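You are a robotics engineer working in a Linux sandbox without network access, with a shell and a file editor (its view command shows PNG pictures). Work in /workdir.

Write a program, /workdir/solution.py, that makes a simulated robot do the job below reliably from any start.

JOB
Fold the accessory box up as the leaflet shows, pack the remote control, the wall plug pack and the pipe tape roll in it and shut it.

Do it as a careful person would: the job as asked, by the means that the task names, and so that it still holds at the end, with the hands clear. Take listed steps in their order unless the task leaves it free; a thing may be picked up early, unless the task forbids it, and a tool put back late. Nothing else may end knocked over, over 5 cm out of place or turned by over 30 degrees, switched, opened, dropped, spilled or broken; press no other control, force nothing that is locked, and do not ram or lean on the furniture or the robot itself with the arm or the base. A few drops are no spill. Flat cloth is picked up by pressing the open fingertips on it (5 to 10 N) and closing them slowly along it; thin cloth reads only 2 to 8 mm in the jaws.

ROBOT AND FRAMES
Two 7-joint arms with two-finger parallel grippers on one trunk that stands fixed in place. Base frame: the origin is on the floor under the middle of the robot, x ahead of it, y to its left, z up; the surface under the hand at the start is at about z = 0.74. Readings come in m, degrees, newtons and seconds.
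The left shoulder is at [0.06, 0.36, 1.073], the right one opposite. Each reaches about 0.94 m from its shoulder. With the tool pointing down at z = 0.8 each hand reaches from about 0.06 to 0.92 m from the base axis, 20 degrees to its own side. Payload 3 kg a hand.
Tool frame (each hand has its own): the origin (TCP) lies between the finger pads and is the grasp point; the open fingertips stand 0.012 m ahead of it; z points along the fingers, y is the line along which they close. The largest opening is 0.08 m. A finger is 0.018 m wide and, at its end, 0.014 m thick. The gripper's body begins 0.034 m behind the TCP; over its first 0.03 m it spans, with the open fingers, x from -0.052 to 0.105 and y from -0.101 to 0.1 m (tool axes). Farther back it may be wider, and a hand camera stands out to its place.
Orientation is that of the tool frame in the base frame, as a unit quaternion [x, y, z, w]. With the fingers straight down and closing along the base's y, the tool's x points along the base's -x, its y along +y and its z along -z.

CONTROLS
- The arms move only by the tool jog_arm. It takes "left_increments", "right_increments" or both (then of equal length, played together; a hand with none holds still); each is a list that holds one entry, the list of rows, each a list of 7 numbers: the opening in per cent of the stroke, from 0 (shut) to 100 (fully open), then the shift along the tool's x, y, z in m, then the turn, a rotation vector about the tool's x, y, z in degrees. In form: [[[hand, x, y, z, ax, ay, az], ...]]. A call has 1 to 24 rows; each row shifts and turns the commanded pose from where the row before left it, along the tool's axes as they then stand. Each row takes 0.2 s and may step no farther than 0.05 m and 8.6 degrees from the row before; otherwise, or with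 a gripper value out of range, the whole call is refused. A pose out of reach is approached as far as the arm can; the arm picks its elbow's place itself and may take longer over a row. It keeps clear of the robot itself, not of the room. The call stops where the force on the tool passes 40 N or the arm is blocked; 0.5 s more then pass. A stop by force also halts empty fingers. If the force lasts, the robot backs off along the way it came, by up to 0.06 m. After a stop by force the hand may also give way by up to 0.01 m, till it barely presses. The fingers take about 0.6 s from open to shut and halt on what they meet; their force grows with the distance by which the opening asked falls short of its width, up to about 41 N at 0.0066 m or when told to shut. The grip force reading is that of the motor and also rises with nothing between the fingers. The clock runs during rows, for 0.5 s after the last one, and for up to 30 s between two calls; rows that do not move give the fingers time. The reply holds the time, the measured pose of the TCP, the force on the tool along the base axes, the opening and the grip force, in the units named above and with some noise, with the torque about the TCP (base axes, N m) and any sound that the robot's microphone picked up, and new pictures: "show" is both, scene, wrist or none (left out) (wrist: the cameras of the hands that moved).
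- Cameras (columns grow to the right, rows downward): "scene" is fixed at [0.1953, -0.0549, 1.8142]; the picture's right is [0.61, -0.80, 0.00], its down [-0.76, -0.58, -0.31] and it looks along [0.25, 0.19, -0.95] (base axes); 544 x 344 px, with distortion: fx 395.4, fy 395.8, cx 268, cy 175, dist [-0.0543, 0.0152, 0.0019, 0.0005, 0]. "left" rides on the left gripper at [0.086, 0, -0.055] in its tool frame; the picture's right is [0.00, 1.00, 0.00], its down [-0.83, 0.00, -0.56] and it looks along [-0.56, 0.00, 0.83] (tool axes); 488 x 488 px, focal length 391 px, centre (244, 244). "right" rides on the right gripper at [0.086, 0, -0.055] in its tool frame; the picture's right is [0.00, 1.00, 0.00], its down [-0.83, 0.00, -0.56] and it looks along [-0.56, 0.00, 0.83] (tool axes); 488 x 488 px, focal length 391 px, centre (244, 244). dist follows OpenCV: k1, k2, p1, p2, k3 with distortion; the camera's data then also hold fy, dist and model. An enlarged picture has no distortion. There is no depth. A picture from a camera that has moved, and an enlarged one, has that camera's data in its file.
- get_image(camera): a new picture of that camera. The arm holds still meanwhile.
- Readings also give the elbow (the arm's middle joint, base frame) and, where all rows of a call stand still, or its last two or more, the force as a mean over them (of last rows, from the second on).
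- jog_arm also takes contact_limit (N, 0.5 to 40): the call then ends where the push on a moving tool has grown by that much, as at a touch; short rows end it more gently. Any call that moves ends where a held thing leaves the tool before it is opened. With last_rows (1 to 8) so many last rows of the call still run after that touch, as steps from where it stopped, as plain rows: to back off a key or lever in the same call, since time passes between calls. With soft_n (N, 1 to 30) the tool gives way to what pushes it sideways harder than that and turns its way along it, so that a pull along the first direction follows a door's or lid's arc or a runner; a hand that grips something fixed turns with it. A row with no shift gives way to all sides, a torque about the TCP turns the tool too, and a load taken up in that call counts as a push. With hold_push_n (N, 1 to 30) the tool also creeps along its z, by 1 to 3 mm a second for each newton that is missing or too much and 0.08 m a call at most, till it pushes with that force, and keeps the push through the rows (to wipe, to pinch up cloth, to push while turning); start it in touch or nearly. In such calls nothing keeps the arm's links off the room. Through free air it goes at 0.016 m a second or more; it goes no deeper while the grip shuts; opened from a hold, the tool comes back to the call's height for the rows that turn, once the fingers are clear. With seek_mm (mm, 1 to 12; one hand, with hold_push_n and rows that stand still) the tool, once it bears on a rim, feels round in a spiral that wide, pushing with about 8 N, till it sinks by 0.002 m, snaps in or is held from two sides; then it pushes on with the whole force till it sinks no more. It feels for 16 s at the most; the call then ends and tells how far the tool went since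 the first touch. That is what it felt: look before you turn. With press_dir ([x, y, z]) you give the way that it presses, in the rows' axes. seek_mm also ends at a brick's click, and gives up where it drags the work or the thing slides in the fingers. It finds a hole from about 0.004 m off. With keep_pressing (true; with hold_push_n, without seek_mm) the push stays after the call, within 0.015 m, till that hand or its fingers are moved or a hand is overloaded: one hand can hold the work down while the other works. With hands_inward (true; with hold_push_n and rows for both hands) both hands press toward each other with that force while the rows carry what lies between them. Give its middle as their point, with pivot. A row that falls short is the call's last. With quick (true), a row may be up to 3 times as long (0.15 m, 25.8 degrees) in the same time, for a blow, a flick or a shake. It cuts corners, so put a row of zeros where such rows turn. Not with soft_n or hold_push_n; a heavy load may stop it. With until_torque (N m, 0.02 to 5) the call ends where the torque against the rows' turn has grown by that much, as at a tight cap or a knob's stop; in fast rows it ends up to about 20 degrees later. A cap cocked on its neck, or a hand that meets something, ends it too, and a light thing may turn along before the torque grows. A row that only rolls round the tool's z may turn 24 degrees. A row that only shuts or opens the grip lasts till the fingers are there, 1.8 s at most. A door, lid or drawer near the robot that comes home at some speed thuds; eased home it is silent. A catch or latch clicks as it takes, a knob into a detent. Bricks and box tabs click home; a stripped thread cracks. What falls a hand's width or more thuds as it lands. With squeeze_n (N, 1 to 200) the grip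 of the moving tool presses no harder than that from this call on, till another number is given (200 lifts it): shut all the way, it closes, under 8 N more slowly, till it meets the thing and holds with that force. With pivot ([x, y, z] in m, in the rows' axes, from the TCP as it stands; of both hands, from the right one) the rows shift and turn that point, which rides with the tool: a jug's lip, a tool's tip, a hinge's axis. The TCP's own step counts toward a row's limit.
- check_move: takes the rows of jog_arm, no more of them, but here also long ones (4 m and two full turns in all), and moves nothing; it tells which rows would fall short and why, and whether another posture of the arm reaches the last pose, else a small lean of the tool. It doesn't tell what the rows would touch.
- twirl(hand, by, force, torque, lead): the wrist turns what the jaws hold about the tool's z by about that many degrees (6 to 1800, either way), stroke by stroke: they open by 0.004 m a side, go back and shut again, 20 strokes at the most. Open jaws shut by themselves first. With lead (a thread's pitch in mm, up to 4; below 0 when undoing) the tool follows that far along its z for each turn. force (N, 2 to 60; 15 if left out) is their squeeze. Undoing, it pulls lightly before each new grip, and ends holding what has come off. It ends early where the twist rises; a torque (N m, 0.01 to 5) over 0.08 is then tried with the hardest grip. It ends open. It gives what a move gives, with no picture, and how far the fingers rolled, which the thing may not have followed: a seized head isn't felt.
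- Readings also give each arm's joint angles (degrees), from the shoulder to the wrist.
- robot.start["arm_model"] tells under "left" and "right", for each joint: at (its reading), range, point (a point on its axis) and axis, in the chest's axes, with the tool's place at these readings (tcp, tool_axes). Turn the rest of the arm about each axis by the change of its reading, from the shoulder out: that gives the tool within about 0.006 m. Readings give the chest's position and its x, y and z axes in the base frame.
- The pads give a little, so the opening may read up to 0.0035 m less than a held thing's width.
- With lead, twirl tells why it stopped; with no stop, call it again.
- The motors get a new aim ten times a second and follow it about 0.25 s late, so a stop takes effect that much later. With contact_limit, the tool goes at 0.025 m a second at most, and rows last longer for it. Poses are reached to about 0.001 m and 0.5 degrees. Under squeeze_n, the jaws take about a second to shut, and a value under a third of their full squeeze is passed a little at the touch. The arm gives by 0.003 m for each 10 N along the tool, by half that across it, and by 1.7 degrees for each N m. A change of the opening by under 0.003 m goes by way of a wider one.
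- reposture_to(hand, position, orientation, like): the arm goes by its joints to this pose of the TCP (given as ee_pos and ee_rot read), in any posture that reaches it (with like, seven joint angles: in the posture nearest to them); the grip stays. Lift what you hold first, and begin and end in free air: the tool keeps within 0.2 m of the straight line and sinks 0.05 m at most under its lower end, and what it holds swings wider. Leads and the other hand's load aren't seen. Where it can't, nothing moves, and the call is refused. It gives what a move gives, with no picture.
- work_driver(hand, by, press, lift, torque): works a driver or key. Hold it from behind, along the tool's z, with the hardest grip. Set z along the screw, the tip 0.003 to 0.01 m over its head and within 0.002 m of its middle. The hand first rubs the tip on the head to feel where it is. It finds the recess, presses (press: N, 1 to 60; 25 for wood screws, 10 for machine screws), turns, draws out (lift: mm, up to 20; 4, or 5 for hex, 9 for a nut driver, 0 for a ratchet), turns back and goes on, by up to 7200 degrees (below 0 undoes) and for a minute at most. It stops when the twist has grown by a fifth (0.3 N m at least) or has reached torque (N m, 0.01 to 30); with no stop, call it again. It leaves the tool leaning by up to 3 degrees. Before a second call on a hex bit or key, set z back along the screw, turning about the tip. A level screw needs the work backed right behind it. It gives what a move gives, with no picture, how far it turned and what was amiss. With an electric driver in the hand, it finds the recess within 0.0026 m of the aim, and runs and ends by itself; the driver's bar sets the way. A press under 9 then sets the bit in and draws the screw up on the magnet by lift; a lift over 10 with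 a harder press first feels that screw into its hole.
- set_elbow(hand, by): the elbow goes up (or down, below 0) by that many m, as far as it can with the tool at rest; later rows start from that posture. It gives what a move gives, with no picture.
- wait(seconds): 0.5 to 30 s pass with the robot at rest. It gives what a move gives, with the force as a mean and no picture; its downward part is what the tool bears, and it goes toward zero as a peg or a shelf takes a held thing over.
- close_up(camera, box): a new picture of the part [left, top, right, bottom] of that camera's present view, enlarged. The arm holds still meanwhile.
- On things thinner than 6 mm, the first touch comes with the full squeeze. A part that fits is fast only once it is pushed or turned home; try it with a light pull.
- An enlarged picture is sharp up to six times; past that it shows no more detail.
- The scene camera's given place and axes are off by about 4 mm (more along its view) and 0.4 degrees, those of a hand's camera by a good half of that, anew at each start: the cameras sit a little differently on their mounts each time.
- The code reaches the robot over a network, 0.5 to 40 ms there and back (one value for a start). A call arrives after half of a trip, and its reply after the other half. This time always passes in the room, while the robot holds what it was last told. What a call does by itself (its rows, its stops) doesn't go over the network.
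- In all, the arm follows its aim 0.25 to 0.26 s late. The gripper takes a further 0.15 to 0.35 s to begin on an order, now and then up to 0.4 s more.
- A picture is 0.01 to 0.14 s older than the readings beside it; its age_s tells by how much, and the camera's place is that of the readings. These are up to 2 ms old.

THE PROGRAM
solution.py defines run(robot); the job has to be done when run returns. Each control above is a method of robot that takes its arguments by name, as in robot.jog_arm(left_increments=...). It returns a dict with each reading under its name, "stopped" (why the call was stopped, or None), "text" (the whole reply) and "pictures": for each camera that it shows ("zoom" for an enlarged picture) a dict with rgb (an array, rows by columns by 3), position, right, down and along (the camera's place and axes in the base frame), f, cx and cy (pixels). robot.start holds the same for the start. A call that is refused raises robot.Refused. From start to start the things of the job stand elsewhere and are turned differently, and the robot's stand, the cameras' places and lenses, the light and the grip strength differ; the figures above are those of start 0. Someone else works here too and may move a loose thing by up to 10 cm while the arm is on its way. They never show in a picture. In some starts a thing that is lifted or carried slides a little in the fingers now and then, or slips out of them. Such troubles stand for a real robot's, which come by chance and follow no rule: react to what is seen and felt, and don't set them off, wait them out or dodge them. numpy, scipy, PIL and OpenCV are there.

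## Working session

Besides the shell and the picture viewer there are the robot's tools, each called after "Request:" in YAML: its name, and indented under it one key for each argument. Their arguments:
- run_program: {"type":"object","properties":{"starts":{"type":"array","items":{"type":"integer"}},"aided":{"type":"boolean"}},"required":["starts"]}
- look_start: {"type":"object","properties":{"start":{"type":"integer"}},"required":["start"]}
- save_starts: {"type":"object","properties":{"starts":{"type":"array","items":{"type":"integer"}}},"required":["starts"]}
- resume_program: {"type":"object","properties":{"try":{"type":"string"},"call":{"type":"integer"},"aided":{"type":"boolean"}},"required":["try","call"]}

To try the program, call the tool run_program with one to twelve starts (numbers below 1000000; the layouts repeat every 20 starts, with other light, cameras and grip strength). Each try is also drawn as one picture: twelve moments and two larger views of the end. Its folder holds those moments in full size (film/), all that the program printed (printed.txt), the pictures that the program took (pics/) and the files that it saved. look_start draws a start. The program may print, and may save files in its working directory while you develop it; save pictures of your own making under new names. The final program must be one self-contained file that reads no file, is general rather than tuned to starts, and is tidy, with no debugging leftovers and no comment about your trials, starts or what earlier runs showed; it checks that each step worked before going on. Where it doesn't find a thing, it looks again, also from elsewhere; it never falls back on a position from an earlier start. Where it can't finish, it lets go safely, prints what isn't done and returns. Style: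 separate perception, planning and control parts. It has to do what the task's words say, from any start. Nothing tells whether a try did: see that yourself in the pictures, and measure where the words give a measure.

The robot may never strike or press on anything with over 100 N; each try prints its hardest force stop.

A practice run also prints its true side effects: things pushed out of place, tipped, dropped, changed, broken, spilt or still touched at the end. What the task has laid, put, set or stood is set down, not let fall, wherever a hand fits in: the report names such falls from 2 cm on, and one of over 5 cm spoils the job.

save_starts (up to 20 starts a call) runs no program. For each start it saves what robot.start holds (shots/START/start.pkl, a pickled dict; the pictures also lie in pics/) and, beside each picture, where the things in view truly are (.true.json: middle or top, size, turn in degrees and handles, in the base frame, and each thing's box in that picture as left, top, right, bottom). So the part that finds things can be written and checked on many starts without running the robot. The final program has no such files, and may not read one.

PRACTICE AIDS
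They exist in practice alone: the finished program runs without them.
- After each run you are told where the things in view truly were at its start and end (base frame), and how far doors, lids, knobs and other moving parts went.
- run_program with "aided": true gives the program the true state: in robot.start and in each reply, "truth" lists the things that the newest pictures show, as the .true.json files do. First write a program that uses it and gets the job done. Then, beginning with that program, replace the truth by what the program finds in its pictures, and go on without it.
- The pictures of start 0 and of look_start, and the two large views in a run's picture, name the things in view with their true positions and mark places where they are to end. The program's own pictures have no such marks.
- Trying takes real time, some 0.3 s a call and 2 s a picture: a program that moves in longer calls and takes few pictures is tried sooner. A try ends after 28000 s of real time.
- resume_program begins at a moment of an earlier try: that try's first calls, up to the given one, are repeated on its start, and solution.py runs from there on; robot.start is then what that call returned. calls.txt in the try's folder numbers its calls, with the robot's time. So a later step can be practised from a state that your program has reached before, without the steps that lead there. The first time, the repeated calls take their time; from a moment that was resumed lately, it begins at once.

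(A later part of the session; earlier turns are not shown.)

```bash
cd /workdir; cat dev/src/10_geometry.py dev/src/20_truth.py dev/src/40_control.py
```

```text
"""Folds a roll-end mailer box from its blank, packs three accessories in it and shuts it.

Plans are written in the box frame, in millimetres and degrees: the origin lies on the table under the
middle of the box's base, u runs toward the lid, v to the left and w up.
"""
from collections import namedtuple

import cv2
import numpy as np
from scipy.optimize import least_squares
from scipy.spatial.transform import Rotation

# ======================================================================================================
# Geometry
# ======================================================================================================

LEFT, RIGHT = 1, -1
HAND = {LEFT: 'left', RIGHT: 'right'}
TIP_AHEAD = 0.012

HALF_DEPTH = 61.5
HALF_WIDTH = 103.3
WALL = 62.0
MID_CARD = 1.5
SPRING_BACK = 31.0

Pose = namedtuple('Pose', 'position axes opening')


class Failed(Exception):
    """A step could not be done."""


def vec(*values):
    return np.array(values, float)


def turn(axis, degrees):
    return Rotation.from_euler(axis, degrees, degrees=True).as_matrix()


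def sin(degrees):
    return np.sin(np.radians(degrees))


def cos(degrees):
    return np.cos(np.radians(degrees))


def wrap(degrees, period=360.0):
    return (degrees + period / 2) % period - period / 2


def steps(first, last, step):
    """Evenly spaced values after first, up to and including last."""
    count = max(1, int(np.ceil(abs(last - first) / step)))
    return np.linspace(first, last, count + 1)[1:]


def attitude(side, spin=0.0, out=0.0, away=0.0, swing=0.0):
    """Tool axes of a hand that points down with its camera toward the robot, then is turned.

    spin rolls the camera toward the hand's own side, out leans the wrist to that side, away leans it away
    from the robot, and swing turns the leaning hand about the vertical in the same sense as spin.
    """
    return (turn('z', -side * swing) @ turn('y', away) @ turn('x', -side * out) @ turn('z', -side * spin)
            @ np.diag([-1.0, 1.0, -1.0]))


class Frame:
    """A level frame on the table."""

    def __init__(self, origin, yaw):
        self.origin = np.array(origin, float)
        self.yaw = float(yaw)
        self.axes = turn('z', yaw)

    def to_world(self, points):
        return self.origin + np.asarray(points, float) @ self.axes.T / 1000

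    def to_local(self, points):
        return (np.asarray(points, float) - self.origin) @ self.axes * 1000

    def shifted(self, u=0.0, v=0.0, w=0.0, yaw=0.0):
        return Frame(self.to_world((u, v, w)), self.yaw + yaw)

    def pose(self, tip, axes, opening=None):
        """The tool pose that has the middle between the fingertips at tip; opening is in mm."""
        axes = self.axes @ axes
        return Pose(self.to_world(tip) - TIP_AHEAD * axes[:, 2], axes, opening)


JOINTS = True


class Eyes:
    """DEV stub: answers from the aided truth."""

    def __init__(self, arms):
        self.arms = arms
        self.known = {}
        self.table = 0.74

    def things(self):
        t = self.arms.reply.get('truth') or []
        if isinstance(t, dict):
            t = t.get('things', t)
        now = {x['name'].replace('accessory box ', ''): x for x in t}
        self.known.update(now)
        return now

    def box(self):
        T = self.things()
        b = self.known['accessory box']
        yaw = b['yaw'] + 90
        for name, extra in (('left outer wall', 0), ('right outer wall', 180), ('back wall', 90), ('front wall', -90)):
            if name in T:
                yaw = np.degrees(np.arctan2(T[name]['axis'][1], T[name]['axis'][0])) + extra
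                break
        return Frame([*b['centre'][:2], self.table], wrap(yaw))

    def angle(self, name):
        self.things()
        return self.known[name]['now']

    def log(self, tag, frame, *sides):
        T = self.things()
        short = lambda k: ''.join(w[0] for w in k.split())
        b = T.get('accessory box')
        text = f"{self.arms.reply['time']:6.1f} {tag}"
        if b:
            text += ' box ' + str(np.round(frame.to_local(b['centre'])).astype(int).tolist()) + f" y{wrap(self.box().yaw - frame.yaw):.1f}" + (f" t{b['tilt']}" if b['tilt'] else '')
        text += ' ' + ' '.join(f"{short(k)}={v['now']:.0f}" for k, v in sorted(T.items()) if 'now' in v and abs(v['now']) > 1.5)
        for s in sides:
            text += f" | {HAND[s][0]} {np.round(self.arms.tip(s, frame), 1).tolist()} F{np.round(self.arms.force(s, frame)).astype(int).tolist()} o{self.arms.width(s):.1f}"
            if JOINTS: text += ' q' + ','.join(f'{x:.0f}' for x in self.arms.reply[HAND[s] + '_joint angles'])
        print(text)


# ======================================================================================================
# Control
# ======================================================================================================

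ROW_TIME = 0.2
ROWS_PER_CALL = 24
FULL_OPENING = 80.0
YIELD = 0.45            # mm that a hand gives for each newton
FAST, STEADY, SLOW, CREEP = 220.0, 80.0, 25.0, 4.5


class Stopped(Failed):
    """A move ended before its last pose."""


class Arms:
    """Moves both hands through absolute poses and keeps the newest readings."""

    def __init__(self, robot):
        self.robot = robot
        self.reply = robot.start
        self.aim = {}
        self.clicked = False
        for side in HAND:
            self.aim[side] = self.measured(side)

    def measured(self, side):
        name = HAND[side]
        return Pose(np.array(self.reply[name + '_ee_pos']),
                    Rotation.from_quat(self.reply[name + '_ee_rot']).as_matrix(), self.width(side))

    def width(self, side):
        return 1000 * self.reply[HAND[side] + '_gripper_width']

    def force(self, side, frame):
        """The force on the tool along the frame's axes."""
        return np.array(self.reply[HAND[side] + '_ft_force']) @ frame.axes

    def tip(self, side, frame):
        pose = self.measured(side)
        return frame.to_local(pose.position + TIP_AHEAD * pose.axes[:, 2])

    def aimed_tip(self, side, frame):
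        pose = self.aim[side]
        return frame.to_local(pose.position + TIP_AHEAD * pose.axes[:, 2])

    def move(self, paths, speed=FAST, turn_rate=42.0, **options):
        """Plays the paths (a pose or a list of poses for each side) together; speed is in mm/s."""
        paths = {side: [path] if isinstance(path, Pose) else list(path) for side, path in paths.items()}
        track = self._interpolate(paths, speed * ROW_TIME / 1000, turn_rate * ROW_TIME)
        for first in range(0, len(track), ROWS_PER_CALL):
            rows = {side: [] for side in paths}
            for poses in track[first:first + ROWS_PER_CALL]:
                for side, pose in poses.items():
                    rows[side].append(self._row(self.aim[side], pose))
                    self.aim[side] = pose
            self._take(self.robot.jog_arm(**{HAND[side] + '_increments': [rows[side]] for side in rows}, **options))
            self._check(paths)

    def shift(self, side, frame, by, speed=SLOW, **options):
        aim = self.aim[side]
        self.move({side: aim._replace(position=aim.position + frame.axes @ np.asarray(by, float) / 1000)},
                  speed, **options)

    def jaws(self, side, opening, rows=3, **options):
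        self.move({side: [self.aim[side]._replace(opening=opening)] * rows}, **options)

    def settle(self, side, frame, tip, speed=SLOW):
        """Takes out what a free hand's fingertips are off the given place."""
        self.shift(side, frame, np.asarray(tip, float) - self.tip(side, frame), speed)

    def reposture(self, side, pose, like):
        self._take(self.robot.reposture_to(hand=HAND[side], position=pose.position.tolist(), like=list(like),
                                           orientation=Rotation.from_matrix(pose.axes).as_quat().tolist()))
        self.aim[side] = pose._replace(opening=self.aim[side].opening)
        self._check([side])

    def rest(self, seconds=0.5):
        self._take(self.robot.wait(seconds=seconds))

    def _take(self, reply):
        self.reply = reply
        self.clicked = self.clicked or 'click' in reply['text']

    def _check(self, sides):
        """Raises Stopped where the call was stopped or a hand is farther off than its load explains."""
        if self.reply['stopped']:
            for side in HAND:
                self.aim[side] = self.measured(side)._replace(opening=self.aim[side].opening)
            raise Stopped(self.reply['stopped'])
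        for side in sides:
            now, aim = self.measured(side), self.aim[side]
            load = np.linalg.norm(self.reply[HAND[side] + '_ft_force'])
            off = 1000 * np.linalg.norm(now.position - aim.position)
            askew = np.degrees(Rotation.from_matrix(now.axes.T @ aim.axes).magnitude())
            if off > 4.0 + 0.7 * load or askew > 4.0:
                self.aim[side] = now._replace(opening=aim.opening)
                raise Stopped(f'the {HAND[side]} hand fell short by {off:.0f} mm and {askew:.0f} degrees')

    def _interpolate(self, paths, stride, swing):
        last = {side: self.aim[side] for side in paths}
        track = []
        for index in range(max(map(len, paths.values()))):
            goals = {side: path[min(index, len(path) - 1)] for side, path in paths.items()}
            turns = {side: Rotation.from_matrix(last[side].axes.T @ goal.axes).as_rotvec()
                     for side, goal in goals.items()}
            length = max(max(np.linalg.norm(goal.position - last[side].position) / stride,
                             np.degrees(np.linalg.norm(turns[side])) / swing) for side, goal in goals.items())
            count = max(1, int(np.ceil(length - 1e-6)))
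            for share in np.arange(1, count + 1) / count:
                track.append({side: Pose(last[side].position + share * (goal.position - last[side].position),
                                         last[side].axes @ Rotation.from_rotvec(share * turns[side]).as_matrix(),
                                         last[side].opening if goal.opening is None else goal.opening)
                              for side, goal in goals.items()})
            last = track[-1]
        return track

    @staticmethod
    def _row(before, after):
        shift = before.axes.T @ (after.position - before.position)
        swing = Rotation.from_matrix(before.axes.T @ after.axes).as_rotvec(degrees=True)
        return [float(np.clip(100 * after.opening / FULL_OPENING, 0, 100)), *shift.tolist(), *swing.tolist()]
```

```bash
cd /workdir; cat dev/src/50_fold.py; sed -n 75,100p runs/029_start1/calls.txt | cut -c1-200
```

```text
# ======================================================================================================
# The job
# ======================================================================================================

def upright_posture(spin):
    return [20, 15, 10, 135, -5, 30, 40 - spin]


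class Job:
    def __init__(self, robot):
        self.arms = Arms(robot)
        self.eyes = Eyes(self.arms)
        self.box = None

    def tag(self, name):
        if type(self.arms.robot).__name__ == 'Fake':
            self.arms.robot.tag = name

    def log(self, tag, *sides):
        self.eyes.log(tag, self.box, *sides)

    def standby(self, side, spin=0.0, opening=None):
        return Frame((0.47, 0, self.eyes.table), 0).pose((0, side * 340, 260), attitude(side, spin), opening)

    def bear(self, side, wanted, along=(1, 1, 1), within=2.5):
        """Shifts a hand that is in touch till the force on it is the wanted one."""
        for _ in range(6):
            missing = (np.asarray(wanted, float) - self.arms.force(side, self.box)) * along
            if np.linalg.norm(missing) < within:
                return
            self.arms.shift(side, self.box, np.clip(-0.9 * YIELD * missing, -8, 8), speed=10)
        raise Failed(f'the {HAND[side]} hand finds no hold')

    def pin(self, side, wanted):
        """Sets fingertips that hover 3 mm over the card down on it and loads them."""
        self.arms.shift(side, self.box, (0, 0, -4.5), CREEP)
        self.bear(side, wanted)

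    # -- front wall ------------------------------------------------------------------------------------

    def lift_front_wall(self, side):
        arms, other, v = self.arms, -side, side * 30.0
        box = self.box
        lifting = attitude(side, away=2)
        pinning = attitude(other, spin=-90, out=40, swing=45)
        self.tag('lift')
        arms.reposture(other, box.pose((40, other * 150, 200), pinning), [15, 20, 10, 120, 40, 60, 90])
        arms.move({side: box.pose((-138, v, 60), lifting, 0), other: box.pose((48, v, 60), pinning, 0)})
        arms.move({side: box.pose((-138, v, 5), lifting), other: box.pose((48, v, 12), pinning)}, STEADY)
        arms.settle(side, box, (-136, v, 2.0), 10)
        arms.settle(side, box, (-130.5, v, 1.0), CREEP)
        self.log('at edge', side, other)
        self.pin(other, (7, 0, 25))
        self.log('pinned', side, other)
        for _ in range(8):
            push = -arms.force(side, box)[0]
            if push > 16:
                break
            arms.shift(side, box, (np.clip((17 - push) * YIELD, 0.3, 2 if push < 3 else 4), 0, 0), 2 if push < 3 else 5)
        self.log('loaded', side, other)
        self.box = box = box.shifted(u=arms.tip(side, box)[0] + HALF_DEPTH + WALL + 9)

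        def edge(angle):
            return vec(-WALL * cos(angle) - sin(angle), 0, WALL * sin(angle) - cos(angle))
        reached = 0
        for angle in (8, 14, 20, 28, 37, 46, 54):
            inward = vec(cos(reached), 0, -sin(reached))
            push = -arms.force(side, box) @ inward
            arms.shift(side, box, edge(angle) - edge(reached) + inward * np.clip((17 - push) * 0.4, -2, 2), 10)
            reached = angle
            self.log(f'arc {angle}', side, other)
            if -arms.force(side, box)[0] < 1.5:
                raise Failed('the front wall slipped off the finger')
        arms.move({side: [box.pose((-138, v, 50), lifting), box.pose((-138, v, 10), lifting)]}, 50)
        self.log('backed', side, other)

        def pushing(angle):
            if angle <= 75:
                return box.pose((-HALF_DEPTH - WALL * cos(angle) - 10.5, v, WALL * sin(angle) - 14), lifting)
            axes = attitude(side, out=np.interp(angle, (75, 110), (0, 14)), away=np.interp(angle, (75, 120), (0, -8)))
            return box.pose((-HALF_DEPTH - 48 * cos(angle) - 10.5, v + side * np.interp(angle, (95, 120), (0, 12)),
                             MID_CARD + 48 * sin(angle) + np.interp(angle, (75, 110), (0, 4))), axes)
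        arms.move({side: [pushing(a) for a in steps(20, 120, 5)]}, 35)
        arms.rest(3.5)
        self.log('pushed', side, other)
        arms.move({side: [pushing(100), box.pose((-112, v, 50), lifting)]}, 50)
        arms.shift(other, box, arms.force(other, box) * YIELD + (0, 0, 3), 15)
        arms.move({side: box.pose((-120, side * 60, 130), lifting), other: box.pose((60, other * 120, 160), pinning)})
        self.log('front up')

    def holding(self, side, v, lean=0.0, out=7.0, crease=(-HALF_DEPTH, MID_CARD), reach=28.0, opening=None):
        """The pose of a hand that has the front wall in its jaws, the wall leaning away from the robot."""
        tip = (crease[0] + reach * sin(lean), v, crease[1] + reach * cos(lean))
        return self.box.pose(tip, attitude(side, spin=90, out=out, away=lean), opening)

    def grip_front_wall(self, side, v, angle):
        arms, box = self.arms, self.box
        self.tag('grip')
        slant = -HALF_DEPTH - 45 * cos(angle)
        gap = 3 + 34 * abs(cos(angle))
        axes = attitude(side, spin=90, out=7)
        arms.move({side: box.pose((slant, v, 110), axes, gap + 30)})
        arms.move({side: box.pose((slant, v, 29.5), axes)}, STEADY)
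        arms.jaws(side, gap + 3, rows=2)
        arms.move({side: [box.pose((slant + (-HALF_DEPTH - slant) * k, v, 29.5), axes, gap * (1 - k))
                          for k in (0.25, 0.5, 0.75, 1, 1, 1)]})
        self.log('gripped', side)

    # -- back wall -------------------------------------------------------------------------------------

    def fold_back_wall(self, side, v, final=152.0):
        arms, box, other = self.arms, self.box, -side
        pinning = attitude(other, spin=180, away=20, out=12)
        self.tag('back pin')
        arms.reposture(other, box.pose((150, other * 160, 200), pinning), upright_posture(180))
        arms.move({other: [box.pose((114, other * 80, 60), pinning, 0)]})
        arms.move({other: [box.pose((114, other * 80, 11.5), pinning)]}, STEADY)
        self.pin(other, (0, 0, 16))
        self.log('pinned', side, other)

        def swung(angle, short=0.0, drawn=0.0):
            radius = 2 * HALF_DEPTH - short
            return self.holding(side, v, np.interp(angle, (90, 120, 130), (0, 30, 35)),
                                crease=(HALF_DEPTH - drawn - radius * cos(angle), MID_CARD + radius * sin(angle)))
        self.tag('back swing')
        arms.move({side: [swung(a) for a in steps(0, 50, 5)]}, 60)
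        self.log('50', side, other)
        arms.move({side: [swung(a, np.interp(a, (70, 100), (0, 5))) for a in steps(50, 100, 5)]}, 60)
        self.log('100', side, other)
        arms.shift(other, box, arms.force(other, box) * YIELD + (0, 0, 3), 15)
        self.log('unpinned', side, other)
        arms.move({other: [box.pose((150, other * 80, 40), pinning), box.pose((200, other * 200, 120), pinning),
                           box.pose((200, other * 330, 200), pinning)]})
        self.tag('back over')
        arms.move({side: [swung(a, np.interp(a, (112, 128), (5, 1))) for a in steps(100, 128, 4)]}, 50)
        self.log('128', side)
        reached = 128
        for a in (136, 144, final):
            arms.move({side: [swung(x, 0) for x in steps(reached, a, 4)]}, 30)
            reached = a
            self.log(f'over {a}', side)
            if np.linalg.norm(arms.force(side, box)) > 22:
                break
        arms.rest(6)
        self.log('over', side)
        self.tag('back return')
        arms.move({side: [swung(a, 0, np.interp(a, (100, 135), (25, 0))) for a in steps(reached, 0, 6)]}, STEADY)
        self.box = box.shifted(u=-25)
        self.log('returned', side)

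    def drag(self, side, v, goal):
        """Slides the box over the table by its front wall."""
        self.tag('drag')
        self.box = goal
        self.arms.move({side: self.holding(side, v)}, STEADY, turn_rate=20)
        self.log('dragged', side)

    def overfold_front_wall(self, side, v, lean=24.0):
        arms = self.arms
        self.tag('front over')
        arms.move({side: [self.holding(side, v, a) for a in steps(0, lean, 4)]})
        arms.rest(3)
        self.log('over', side)
        arms.move({side: [self.holding(side, v, a) for a in steps(lean, 0, 8)]})
        self.log('back', side)

    def swap_holder(self, side):
        """The given hand takes the front wall over from the other one."""
        arms, box, other = self.arms, self.box, -side
        self.tag('swap')
        axes = attitude(side, spin=90, out=7)
        arms.move({side: box.pose((-HALF_DEPTH, side * 150, 150), axes, 36)})
        arms.move({side: [box.pose((-HALF_DEPTH, side * HOLD_AT, 90), axes), self.holding(side, side * HOLD_AT)]})
        arms.jaws(side, 0, rows=5)
        self.log('both', side, other)
        arms.jaws(other, 36)
        axes = attitude(other, spin=90, out=7)
        arms.move({other: [box.pose((-HALF_DEPTH, other * HOLD_AT, 90), axes), box.pose((-HALF_DEPTH, other * 170, 130), axes)]})
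        self.log('swapped', side)

    # -- ears ------------------------------------------------------------------------------------------

    def peg(self, side, place, axes):
        """The pose of an open hand that has the tip of its inner finger at the place."""
        return self.box.pose(np.asarray(place, float) + side * 47 * axes[:, 1], axes, FULL_OPENING)

    def fold_front_ear(self, side, final=152.0):
        arms, axes = self.arms, attitude(side)
        self.tag('front ear')

        def pushing(angle, height=36.0):
            off = 9 * abs(cos(angle)) + 7 * abs(sin(angle)) + MID_CARD
            return self.peg(side, (-HALF_DEPTH + 40 * sin(angle) - off * cos(angle),
                                   side * (EAR_CREASE + 40 * cos(angle) + off * sin(angle)), height), axes)
        arms.move({side: pushing(-12, 110)})
        arms.move({side: pushing(-12)})
        arms.move({side: [pushing(a) for a in steps(-12, final, 10)]}, 50)
        arms.rest(3.5)
        self.log('front ear', side, -side)
        arms.move({side: [pushing(a) for a in steps(final, 70, 20)] + [pushing(70, 100)]}, STEADY)
        self.log('left it')

    def tipped(self, side, pitch, press=0.0):
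        """The pose in which the holding hand has tipped the box back about the back wall's crease."""
        return self.holding(side, side * HOLD_AT, pitch, crease=(HALF_DEPTH - 2 * HALF_DEPTH * cos(pitch),
                                                                 MID_CARD + 2 * HALF_DEPTH * sin(pitch) - press))

    def fold_back_ear(self, side, final=160.0, pitch=8.0):
        arms, other = self.arms, -side
        self.tag('back ear')
        lean = 90 - self.eyes.angle('back wall') + pitch

        def pushing(angle, out=0.0):
            def blend(*values):
                return np.interp(angle, (-20, 10, 45, 75, 105, 135), values)
            axes = attitude(side, spin=blend(97, 78, 50, 22, 0, -3), out=blend(31, 28, 24, 19, 5, 0),
                            away=blend(0, -5, -11, -10, -10, -5))
            radius, off, height = blend(42, 40, 41, 44, 44, 41), blend(14, 15, 15, 13, 12, 11), blend(35, 32, 31, 32, 32, 35)
            ahead = radius * sin(angle) - off * cos(angle)
            place = vec(HALF_DEPTH + height * sin(lean) - ahead * cos(lean),
                        side * (EAR_CREASE + radius * cos(angle) + off * sin(angle)),
                        height * cos(lean) + ahead * sin(lean))
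            return self.peg(side, place + (0, side * out, out / 2), axes)
        arms.move({side: self.box.pose((40, side * 260, 130), attitude(side, spin=60, out=20), FULL_OPENING),
                   other: [self.tipped(other, a) for a in steps(0, pitch, 8)]})
        arms.move({side: [pushing(-20, 70), pushing(-20)]})
        arms.move({side: [pushing(a) for a in steps(-20, 80, 8)]}, 50)
        self.log('back ear 80', side, -side)
        arms.move({side: [pushing(a) for a in steps(80, final, 8)]}, 50)
        arms.rest(3.5)
        self.log('back ear', side, -side)
        arms.move({side: [pushing(110), self.peg(side, (12, side * 128, 50), attitude(side, away=-5)),
                          self.peg(side, (0, side * 180, 120), attitude(side))]}, STEADY)
        arms.move({other: [self.tipped(other, a) for a in steps(pitch, 0, 8)]}, STEADY)
        self.log('left it')

    def fold_ears(self, side):
        self.fold_front_ear(side)
        self.fold_back_ear(side)

    # -- side walls ------------------------------------------------------------------------------------

    def raise_side_wall(self, side):
        arms, box, other = self.arms, self.box, -side
        self.tag('raise side')

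        def lifting(angle):
            def blend(*values):
                return np.interp(angle, (15, 30, 58, 85), values)
            radius, off = blend(122, 118, 104, 104), blend(17, 17, 13, 25)
            tip = (blend(-47, -45, -30, 0), side * (HALF_WIDTH + radius * cos(angle) + off * sin(angle) + blend(6, 3, 0, 0)),
                   MID_CARD + radius * sin(angle) - off * cos(angle) + blend(11, 8, 0, 0))
            return box.pose(tip, attitude(side, spin=blend(90, 90, 90, 0), out=blend(28, 28, 28, 15)), 0)
        axes = attitude(side, spin=90, out=28)
        arms.reposture(side, box.pose((-47, side * 270, 130), axes), upright_posture(90))
        arms.move({side: box.pose((-47, side * 256, 30), axes, 0), other: [self.tipped(other, a) for a in steps(0, 40, 8)]}, STEADY * 2)
        arms.move({side: lifting(15)}, STEADY)
        self.log('under', side, other)
        arms.move({other: [self.tipped(other, a) for a in steps(40, 0, 8)]}, 60)
        arms.move({other: self.tipped(other, 0, 7)}, 10)
        self.log('down', side, other)
        arms.move({side: [lifting(a) for a in steps(15, 58, 7)]}, 60)
        self.log('58', side, other)
        arms.move({side: [lifting(a) for a in steps(58, 85, 3)]}, 60)
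        self.log('raised', side, other)

    def straddling(self, side, inner, opening, lean):
        """The pose of a hand whose inner finger has the lower edge of its pad at inner, given as (|v|, w)."""
        axes = attitude(side, out=lean)
        return self.box.pose(vec(0, side * inner[0], inner[1]) + side * opening / 2 * axes[:, 1], axes, opening)

    def roll_inner_wall(self, side):
        arms, other = self.arms, -side
        self.tag('roll')
        arms.move({side: [self.straddling(side, (137, 104), gap, 15) for gap in (14, 28, 42, 56)]})
        arms.move({side: [self.straddling(side, at, 56, 15) for at in ((120, 105), (100, 104), (82, 96), (68, 83))]}, 60)
        self.log('over', side, other)
        arms.move({side: [self.straddling(side, at, 56, 15) for at in ((60, 68), (56, 56))]}, 40)
        self.log('level', side, other)
        arms.move({side: [self.straddling(side, at, gap, lean) for at, gap, lean in (((59, 45), 50, 12), ((66, 35), 42, 8), ((76, 28), 31, 4))]}, 20)
        self.log('down', side, other)
        arms.move({side: [self.straddling(side, (105.5 - gap, 26), gap, 0) for gap in (24, 24, 18, 18, 12, 12)]}, 20)
        self.log('nearly', side, other)
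        arms.move({side: [self.box.pose((0, side * 100.3, 26), attitude(side), 0)] * 4})
        self.log('squeezed', side, other)
        print(arms.reply.get('sound'), arms.clicked)
        arms.jaws(side, 24)
        self.log('opened', side, other)
        arms.move({side: [self.box.pose((0, side * 100.3, 90), attitude(side)), self.box.pose((0, side * 170, 140), attitude(side))]})
        arms.move({other: self.holding(other, other * HOLD_AT)}, 20)
        self.log('rolled', other)


HOLD_AT = 70.0
EAR_CREASE = 100.3


def run(robot):
    job = Job(robot)
    job.box = job.eyes.box()
    side = LEFT if job.box.yaw > 0 else RIGHT
    job.lift_front_wall(side)
    job.arms.reposture(-side, job.standby(-side), upright_posture(0))
    job.arms.reposture(side, job.box.pose((-80, side * 100, 150), attitude(side, spin=90)), upright_posture(90))
    job.arms.jaws(side, 50, rows=1, show='both')
    job.box = job.eyes.box()
    job.grip_front_wall(side, side * HOLD_AT, job.eyes.angle('front wall'))
    job.fold_back_wall(side, side * HOLD_AT)
    job.drag(side, side * HOLD_AT, Frame((0.46, 0, job.eyes.table), 0))
    job.arms.reposture(-side, job.standby(-side), upright_posture(0))
    job.fold_ears(-side)
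    job.arms.jaws(-side, 80, rows=1, show='both')
    job.swap_holder(-side)
    job.fold_ears(side)
    job.arms.jaws(side, 80, rows=1, show='both')
    job.raise_side_wall(side)
    job.roll_inner_wall(side)
    job.arms.jaws(side, 36, rows=1, show='both')
    job.swap_holder(side)
    job.raise_side_wall(-side)
    job.roll_inner_wall(-side)
    job.arms.jaws(-side, 36, rows=1, show='both')
75 158.5 s jog_arm
76 162.5 s wait
77 164.9 s jog_arm
78 167.2 s jog_arm
79 169.2 s jog_arm
80 172.3 s jog_arm
81 175.2 s jog_arm
82 179.2 s wait
83 182.2 s jog_arm
84 183.2 s jog_arm
85 183.9 s jog_arm
86 187.8 s reposture_to
87 190.0 s jog_arm
88 190.9 s jog_arm
89 193.5 s jog_arm
90 194.8 s jog_arm
91 198.2 s jog_arm
92 202.3 s jog_arm
93 203.7 s jog_arm
94 205.8 s jog_arm
95 207.4 s jog_arm
96 209.3 s jog_arm
```

Request:
resume_program:
  try: "runs/029_start1"
  call: 85
  aided: true

```text
start 1: the program ran to its end; ended at 272 s after 15 calls; force stops 0; side effects: none; picture: runs/030_start1/film.png
truly, at the start (base frame, m): accessory box middle [0.458, -0.015, 0.741], turned -87.0 degrees; remote control middle [0.672, 0.346, 0.749], turned 169.0 degrees; accessory box inside top [0.462, -0.015, 0.743], turned -87.0 degrees; wall plug pack middle [0.729, -0.217, 0.751], turned 1.0 degrees; pipe tape roll middle [0.408, -0.331, 0.752], turned 105.0 degrees; accessory box left lid wing middle [0.638, 0.108, 0.741], turned to 0.0 degrees (shut 90.0, open 0.0); accessory box left back ear middle [0.544, 0.116, 0.741], turned to 0.0 degrees (shut 90.0, open 0.0); accessory box left inner wall middle [0.449, 0.189, 0.741], turned to 0.0 degrees (shut 90.0, open 0.0); accessory box left wall top middle [0.451, 0.155, 0.741], turned to 0.0 degrees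 (shut 90.0, open 0.0); accessory box left outer wall middle [0.452, 0.12, 0.741], turned to 0.0 degrees (shut 90.0, open 0.0); accessory box right inner wall middle [0.467, -0.219, 0.741], turned to 0.0 degrees (shut 90.0, open 0.0); accessory box lid middle [0.643, -0.007, 0.741], turned to -0.0 degrees (shut 90.0, open 0.0); accessory box right wall top middle [0.466, -0.185, 0.741], turned to 0.0 degrees (shut 90.0, open 0.0); accessory box back wall middle [0.551, -0.011, 0.741], turned to -0.0 degrees (shut 90.0, open 0.0); accessory box tuck flap middle [0.73, -0.003, 0.741], turned to -0.0 degrees (shut 90.0, open 0.0); accessory box right outer wall middle [0.464, -0.15, 0.741], turned to 0.0 degrees (shut 90.0, open 0.0)
truly, at the end (base frame, m): accessory box middle [0.463, 0.0, 0.741], turned -89.0 degrees; remote control middle [0.672, 0.346, 0.749], turned 169.0 degrees; accessory box inside top [0.467, 0.0, 0.743], turned -89.0 degrees; wall plug pack middle [0.729, -0.217, 0.751], turned 1.0 degrees; pipe tape roll middle [0.408, -0.331, 0.752], turned 105.0 degrees; accessory box right front ear middle [0.398, -0.102, 0.782], turned to 85.8 degrees (shut 90.0, open 0.0); accessory box front wall middle [0.378, -0.001, 0.762], turned to 41.9 degrees (shut 90.0, open 0.0); accessory box right outer wall middle [0.464, -0.135, 0.742], turned to 0.2 degrees (shut 90.0, open 0.0); accessory box right back ear middle [0.506, -0.099, 0.777], turned to 89.9 degrees (shut 90.0, open 0.0); accessory box right wall top middle [0.465, -0.17, 0.742], turned to -0.0 degrees (shut 90.0, open 0.0); accessory box right inner wall middle [0.465, -0.204, 0.742], turned to -0.0 degrees (shut 90.0, open 0.0); accessory box back wall middle [0.532, 0.001, 0.772], turned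 to 76.7 degrees (shut 90.0, open 0.0); accessory box left front ear middle [0.396, 0.102, 0.782], turned to 85.1 degrees (shut 90.0, open 0.0); accessory box right lid wing middle [0.553, -0.114, 0.862], turned to 1.2 degrees (shut 90.0, open 0.0); accessory box lid middle [0.552, 0.001, 0.861], turned to 0.7 degrees (shut 90.0, open 0.0); accessory box left back ear middle [0.504, 0.1, 0.777], turned to 91.3 degrees (shut 90.0, open 0.0)
truly, parts that move: accessory box left lid wing turns from 90 (shut) to 0 (open) degrees: 0 at the start, 0 to 1.3 on the way, 1.2 at the end; accessory box left back ear turns from 90 (shut) to 0 (open) degrees: 0 at the start, -2.8 to 159.4 on the way, 91.3 at the end; accessory box left inner wall turns from 90 (shut) to 0 (open) degrees: 0 at the start, 0 to 0 on the way, -0 at the end; accessory box left wall top turns from 90 (shut) to 0 (open) degrees: 0 at the start, 0 to 0 on the way, -0 at the end; accessory box left outer wall turns from 90 (shut) to 0 (open) degrees: 0 at the start, -2.9 to 0.6 on the way, 0.2 at the end; accessory box right inner wall turns from 90 (shut) to 0 (open) degrees: 0 at the start, 0 to 0 on the way, -0 at the end; accessory box lid turns from 90 (shut) to 0 (open) degrees: -0 at the start, -0.2 to 14.6 on the way, 0.7 at the end; accessory box right wall top turns from 90 (shut) to 0 (open) degrees: 0 at the start, 0 to 0 on the way, -0 at the end
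 186.0 behind box [0, 1, 1] y0.0 bw=69 fw=89 lfe=85 rbe=90 | l [177.9, 71.8, 171.1] F[0, 0, 0] o0.0 q51,29,-28,104,18,51,15
 190.8 pushed box [0, 1, 2] y0.6 bw=92 fw=89 lfe=85 l=6 rbe=90 | l [49.3, 73.6, 206.5] F[1, 1, -1] o0.0 q61,7,-29,129,5,45,28
 194.5 after 0.5 box [0, 1, 2] y0.0 bw=80 fw=89 lfe=85 rbe=90 | l [179.0, 73.7, 168.6] F[0, 0, 0] o0.0 q51,30,-27,104,18,50,15
 208.8 pushed box [0, 1, 2] y0.6 bw=92 fw=89 lfe=85 l=6 rbe=90 | l [49.5, 73.6, 206.4] F[0, 0, 0] o0.0 q61,7,-29,129,5,45,28
 212.6 after 10 box [0, 1, 2] y0.0 bw=80 fw=89 lfe=85 rbe=90 | l [178.1, 72.2, 170.2] F[0, 0, 1] o0.0 q51,29,-28,104,18,51,15
 246.8 pushed box [0, 1, 2] y0.6 bw=92 fw=89 lfe=85 l=5 rbe=90 | l [49.7, 74.0, 206.7] F[1, 1, 0] o0.0 q61,7,-29,129,5,45,28
 250.6 after 30 box [0, 1, 2] y0.0 bw=80 fw=89 lfe=85 rbe=90 | l [178.6, 73.9, 168.8] F[0, 0, 1] o0.0 q52,30,-28,104,18,51,15
 261.1 later box [0, 1, 2] y0.0 bw=80 fw=89 lfe=85 rbe=90
 266.6 released box [3, 0, 1] y0.6 bw=77 fw=42 lbe=91 lfe=85 rbe=90 | r [-69.7, -69.7, 28.3] F[0, 0, 0] o59.7 q48,24,6,151,46,-15,-85
 272.1 later box [3, 0, 1] y0.6 bw=77 fw=42 lbe=91 lfe=85 rbe=90
```

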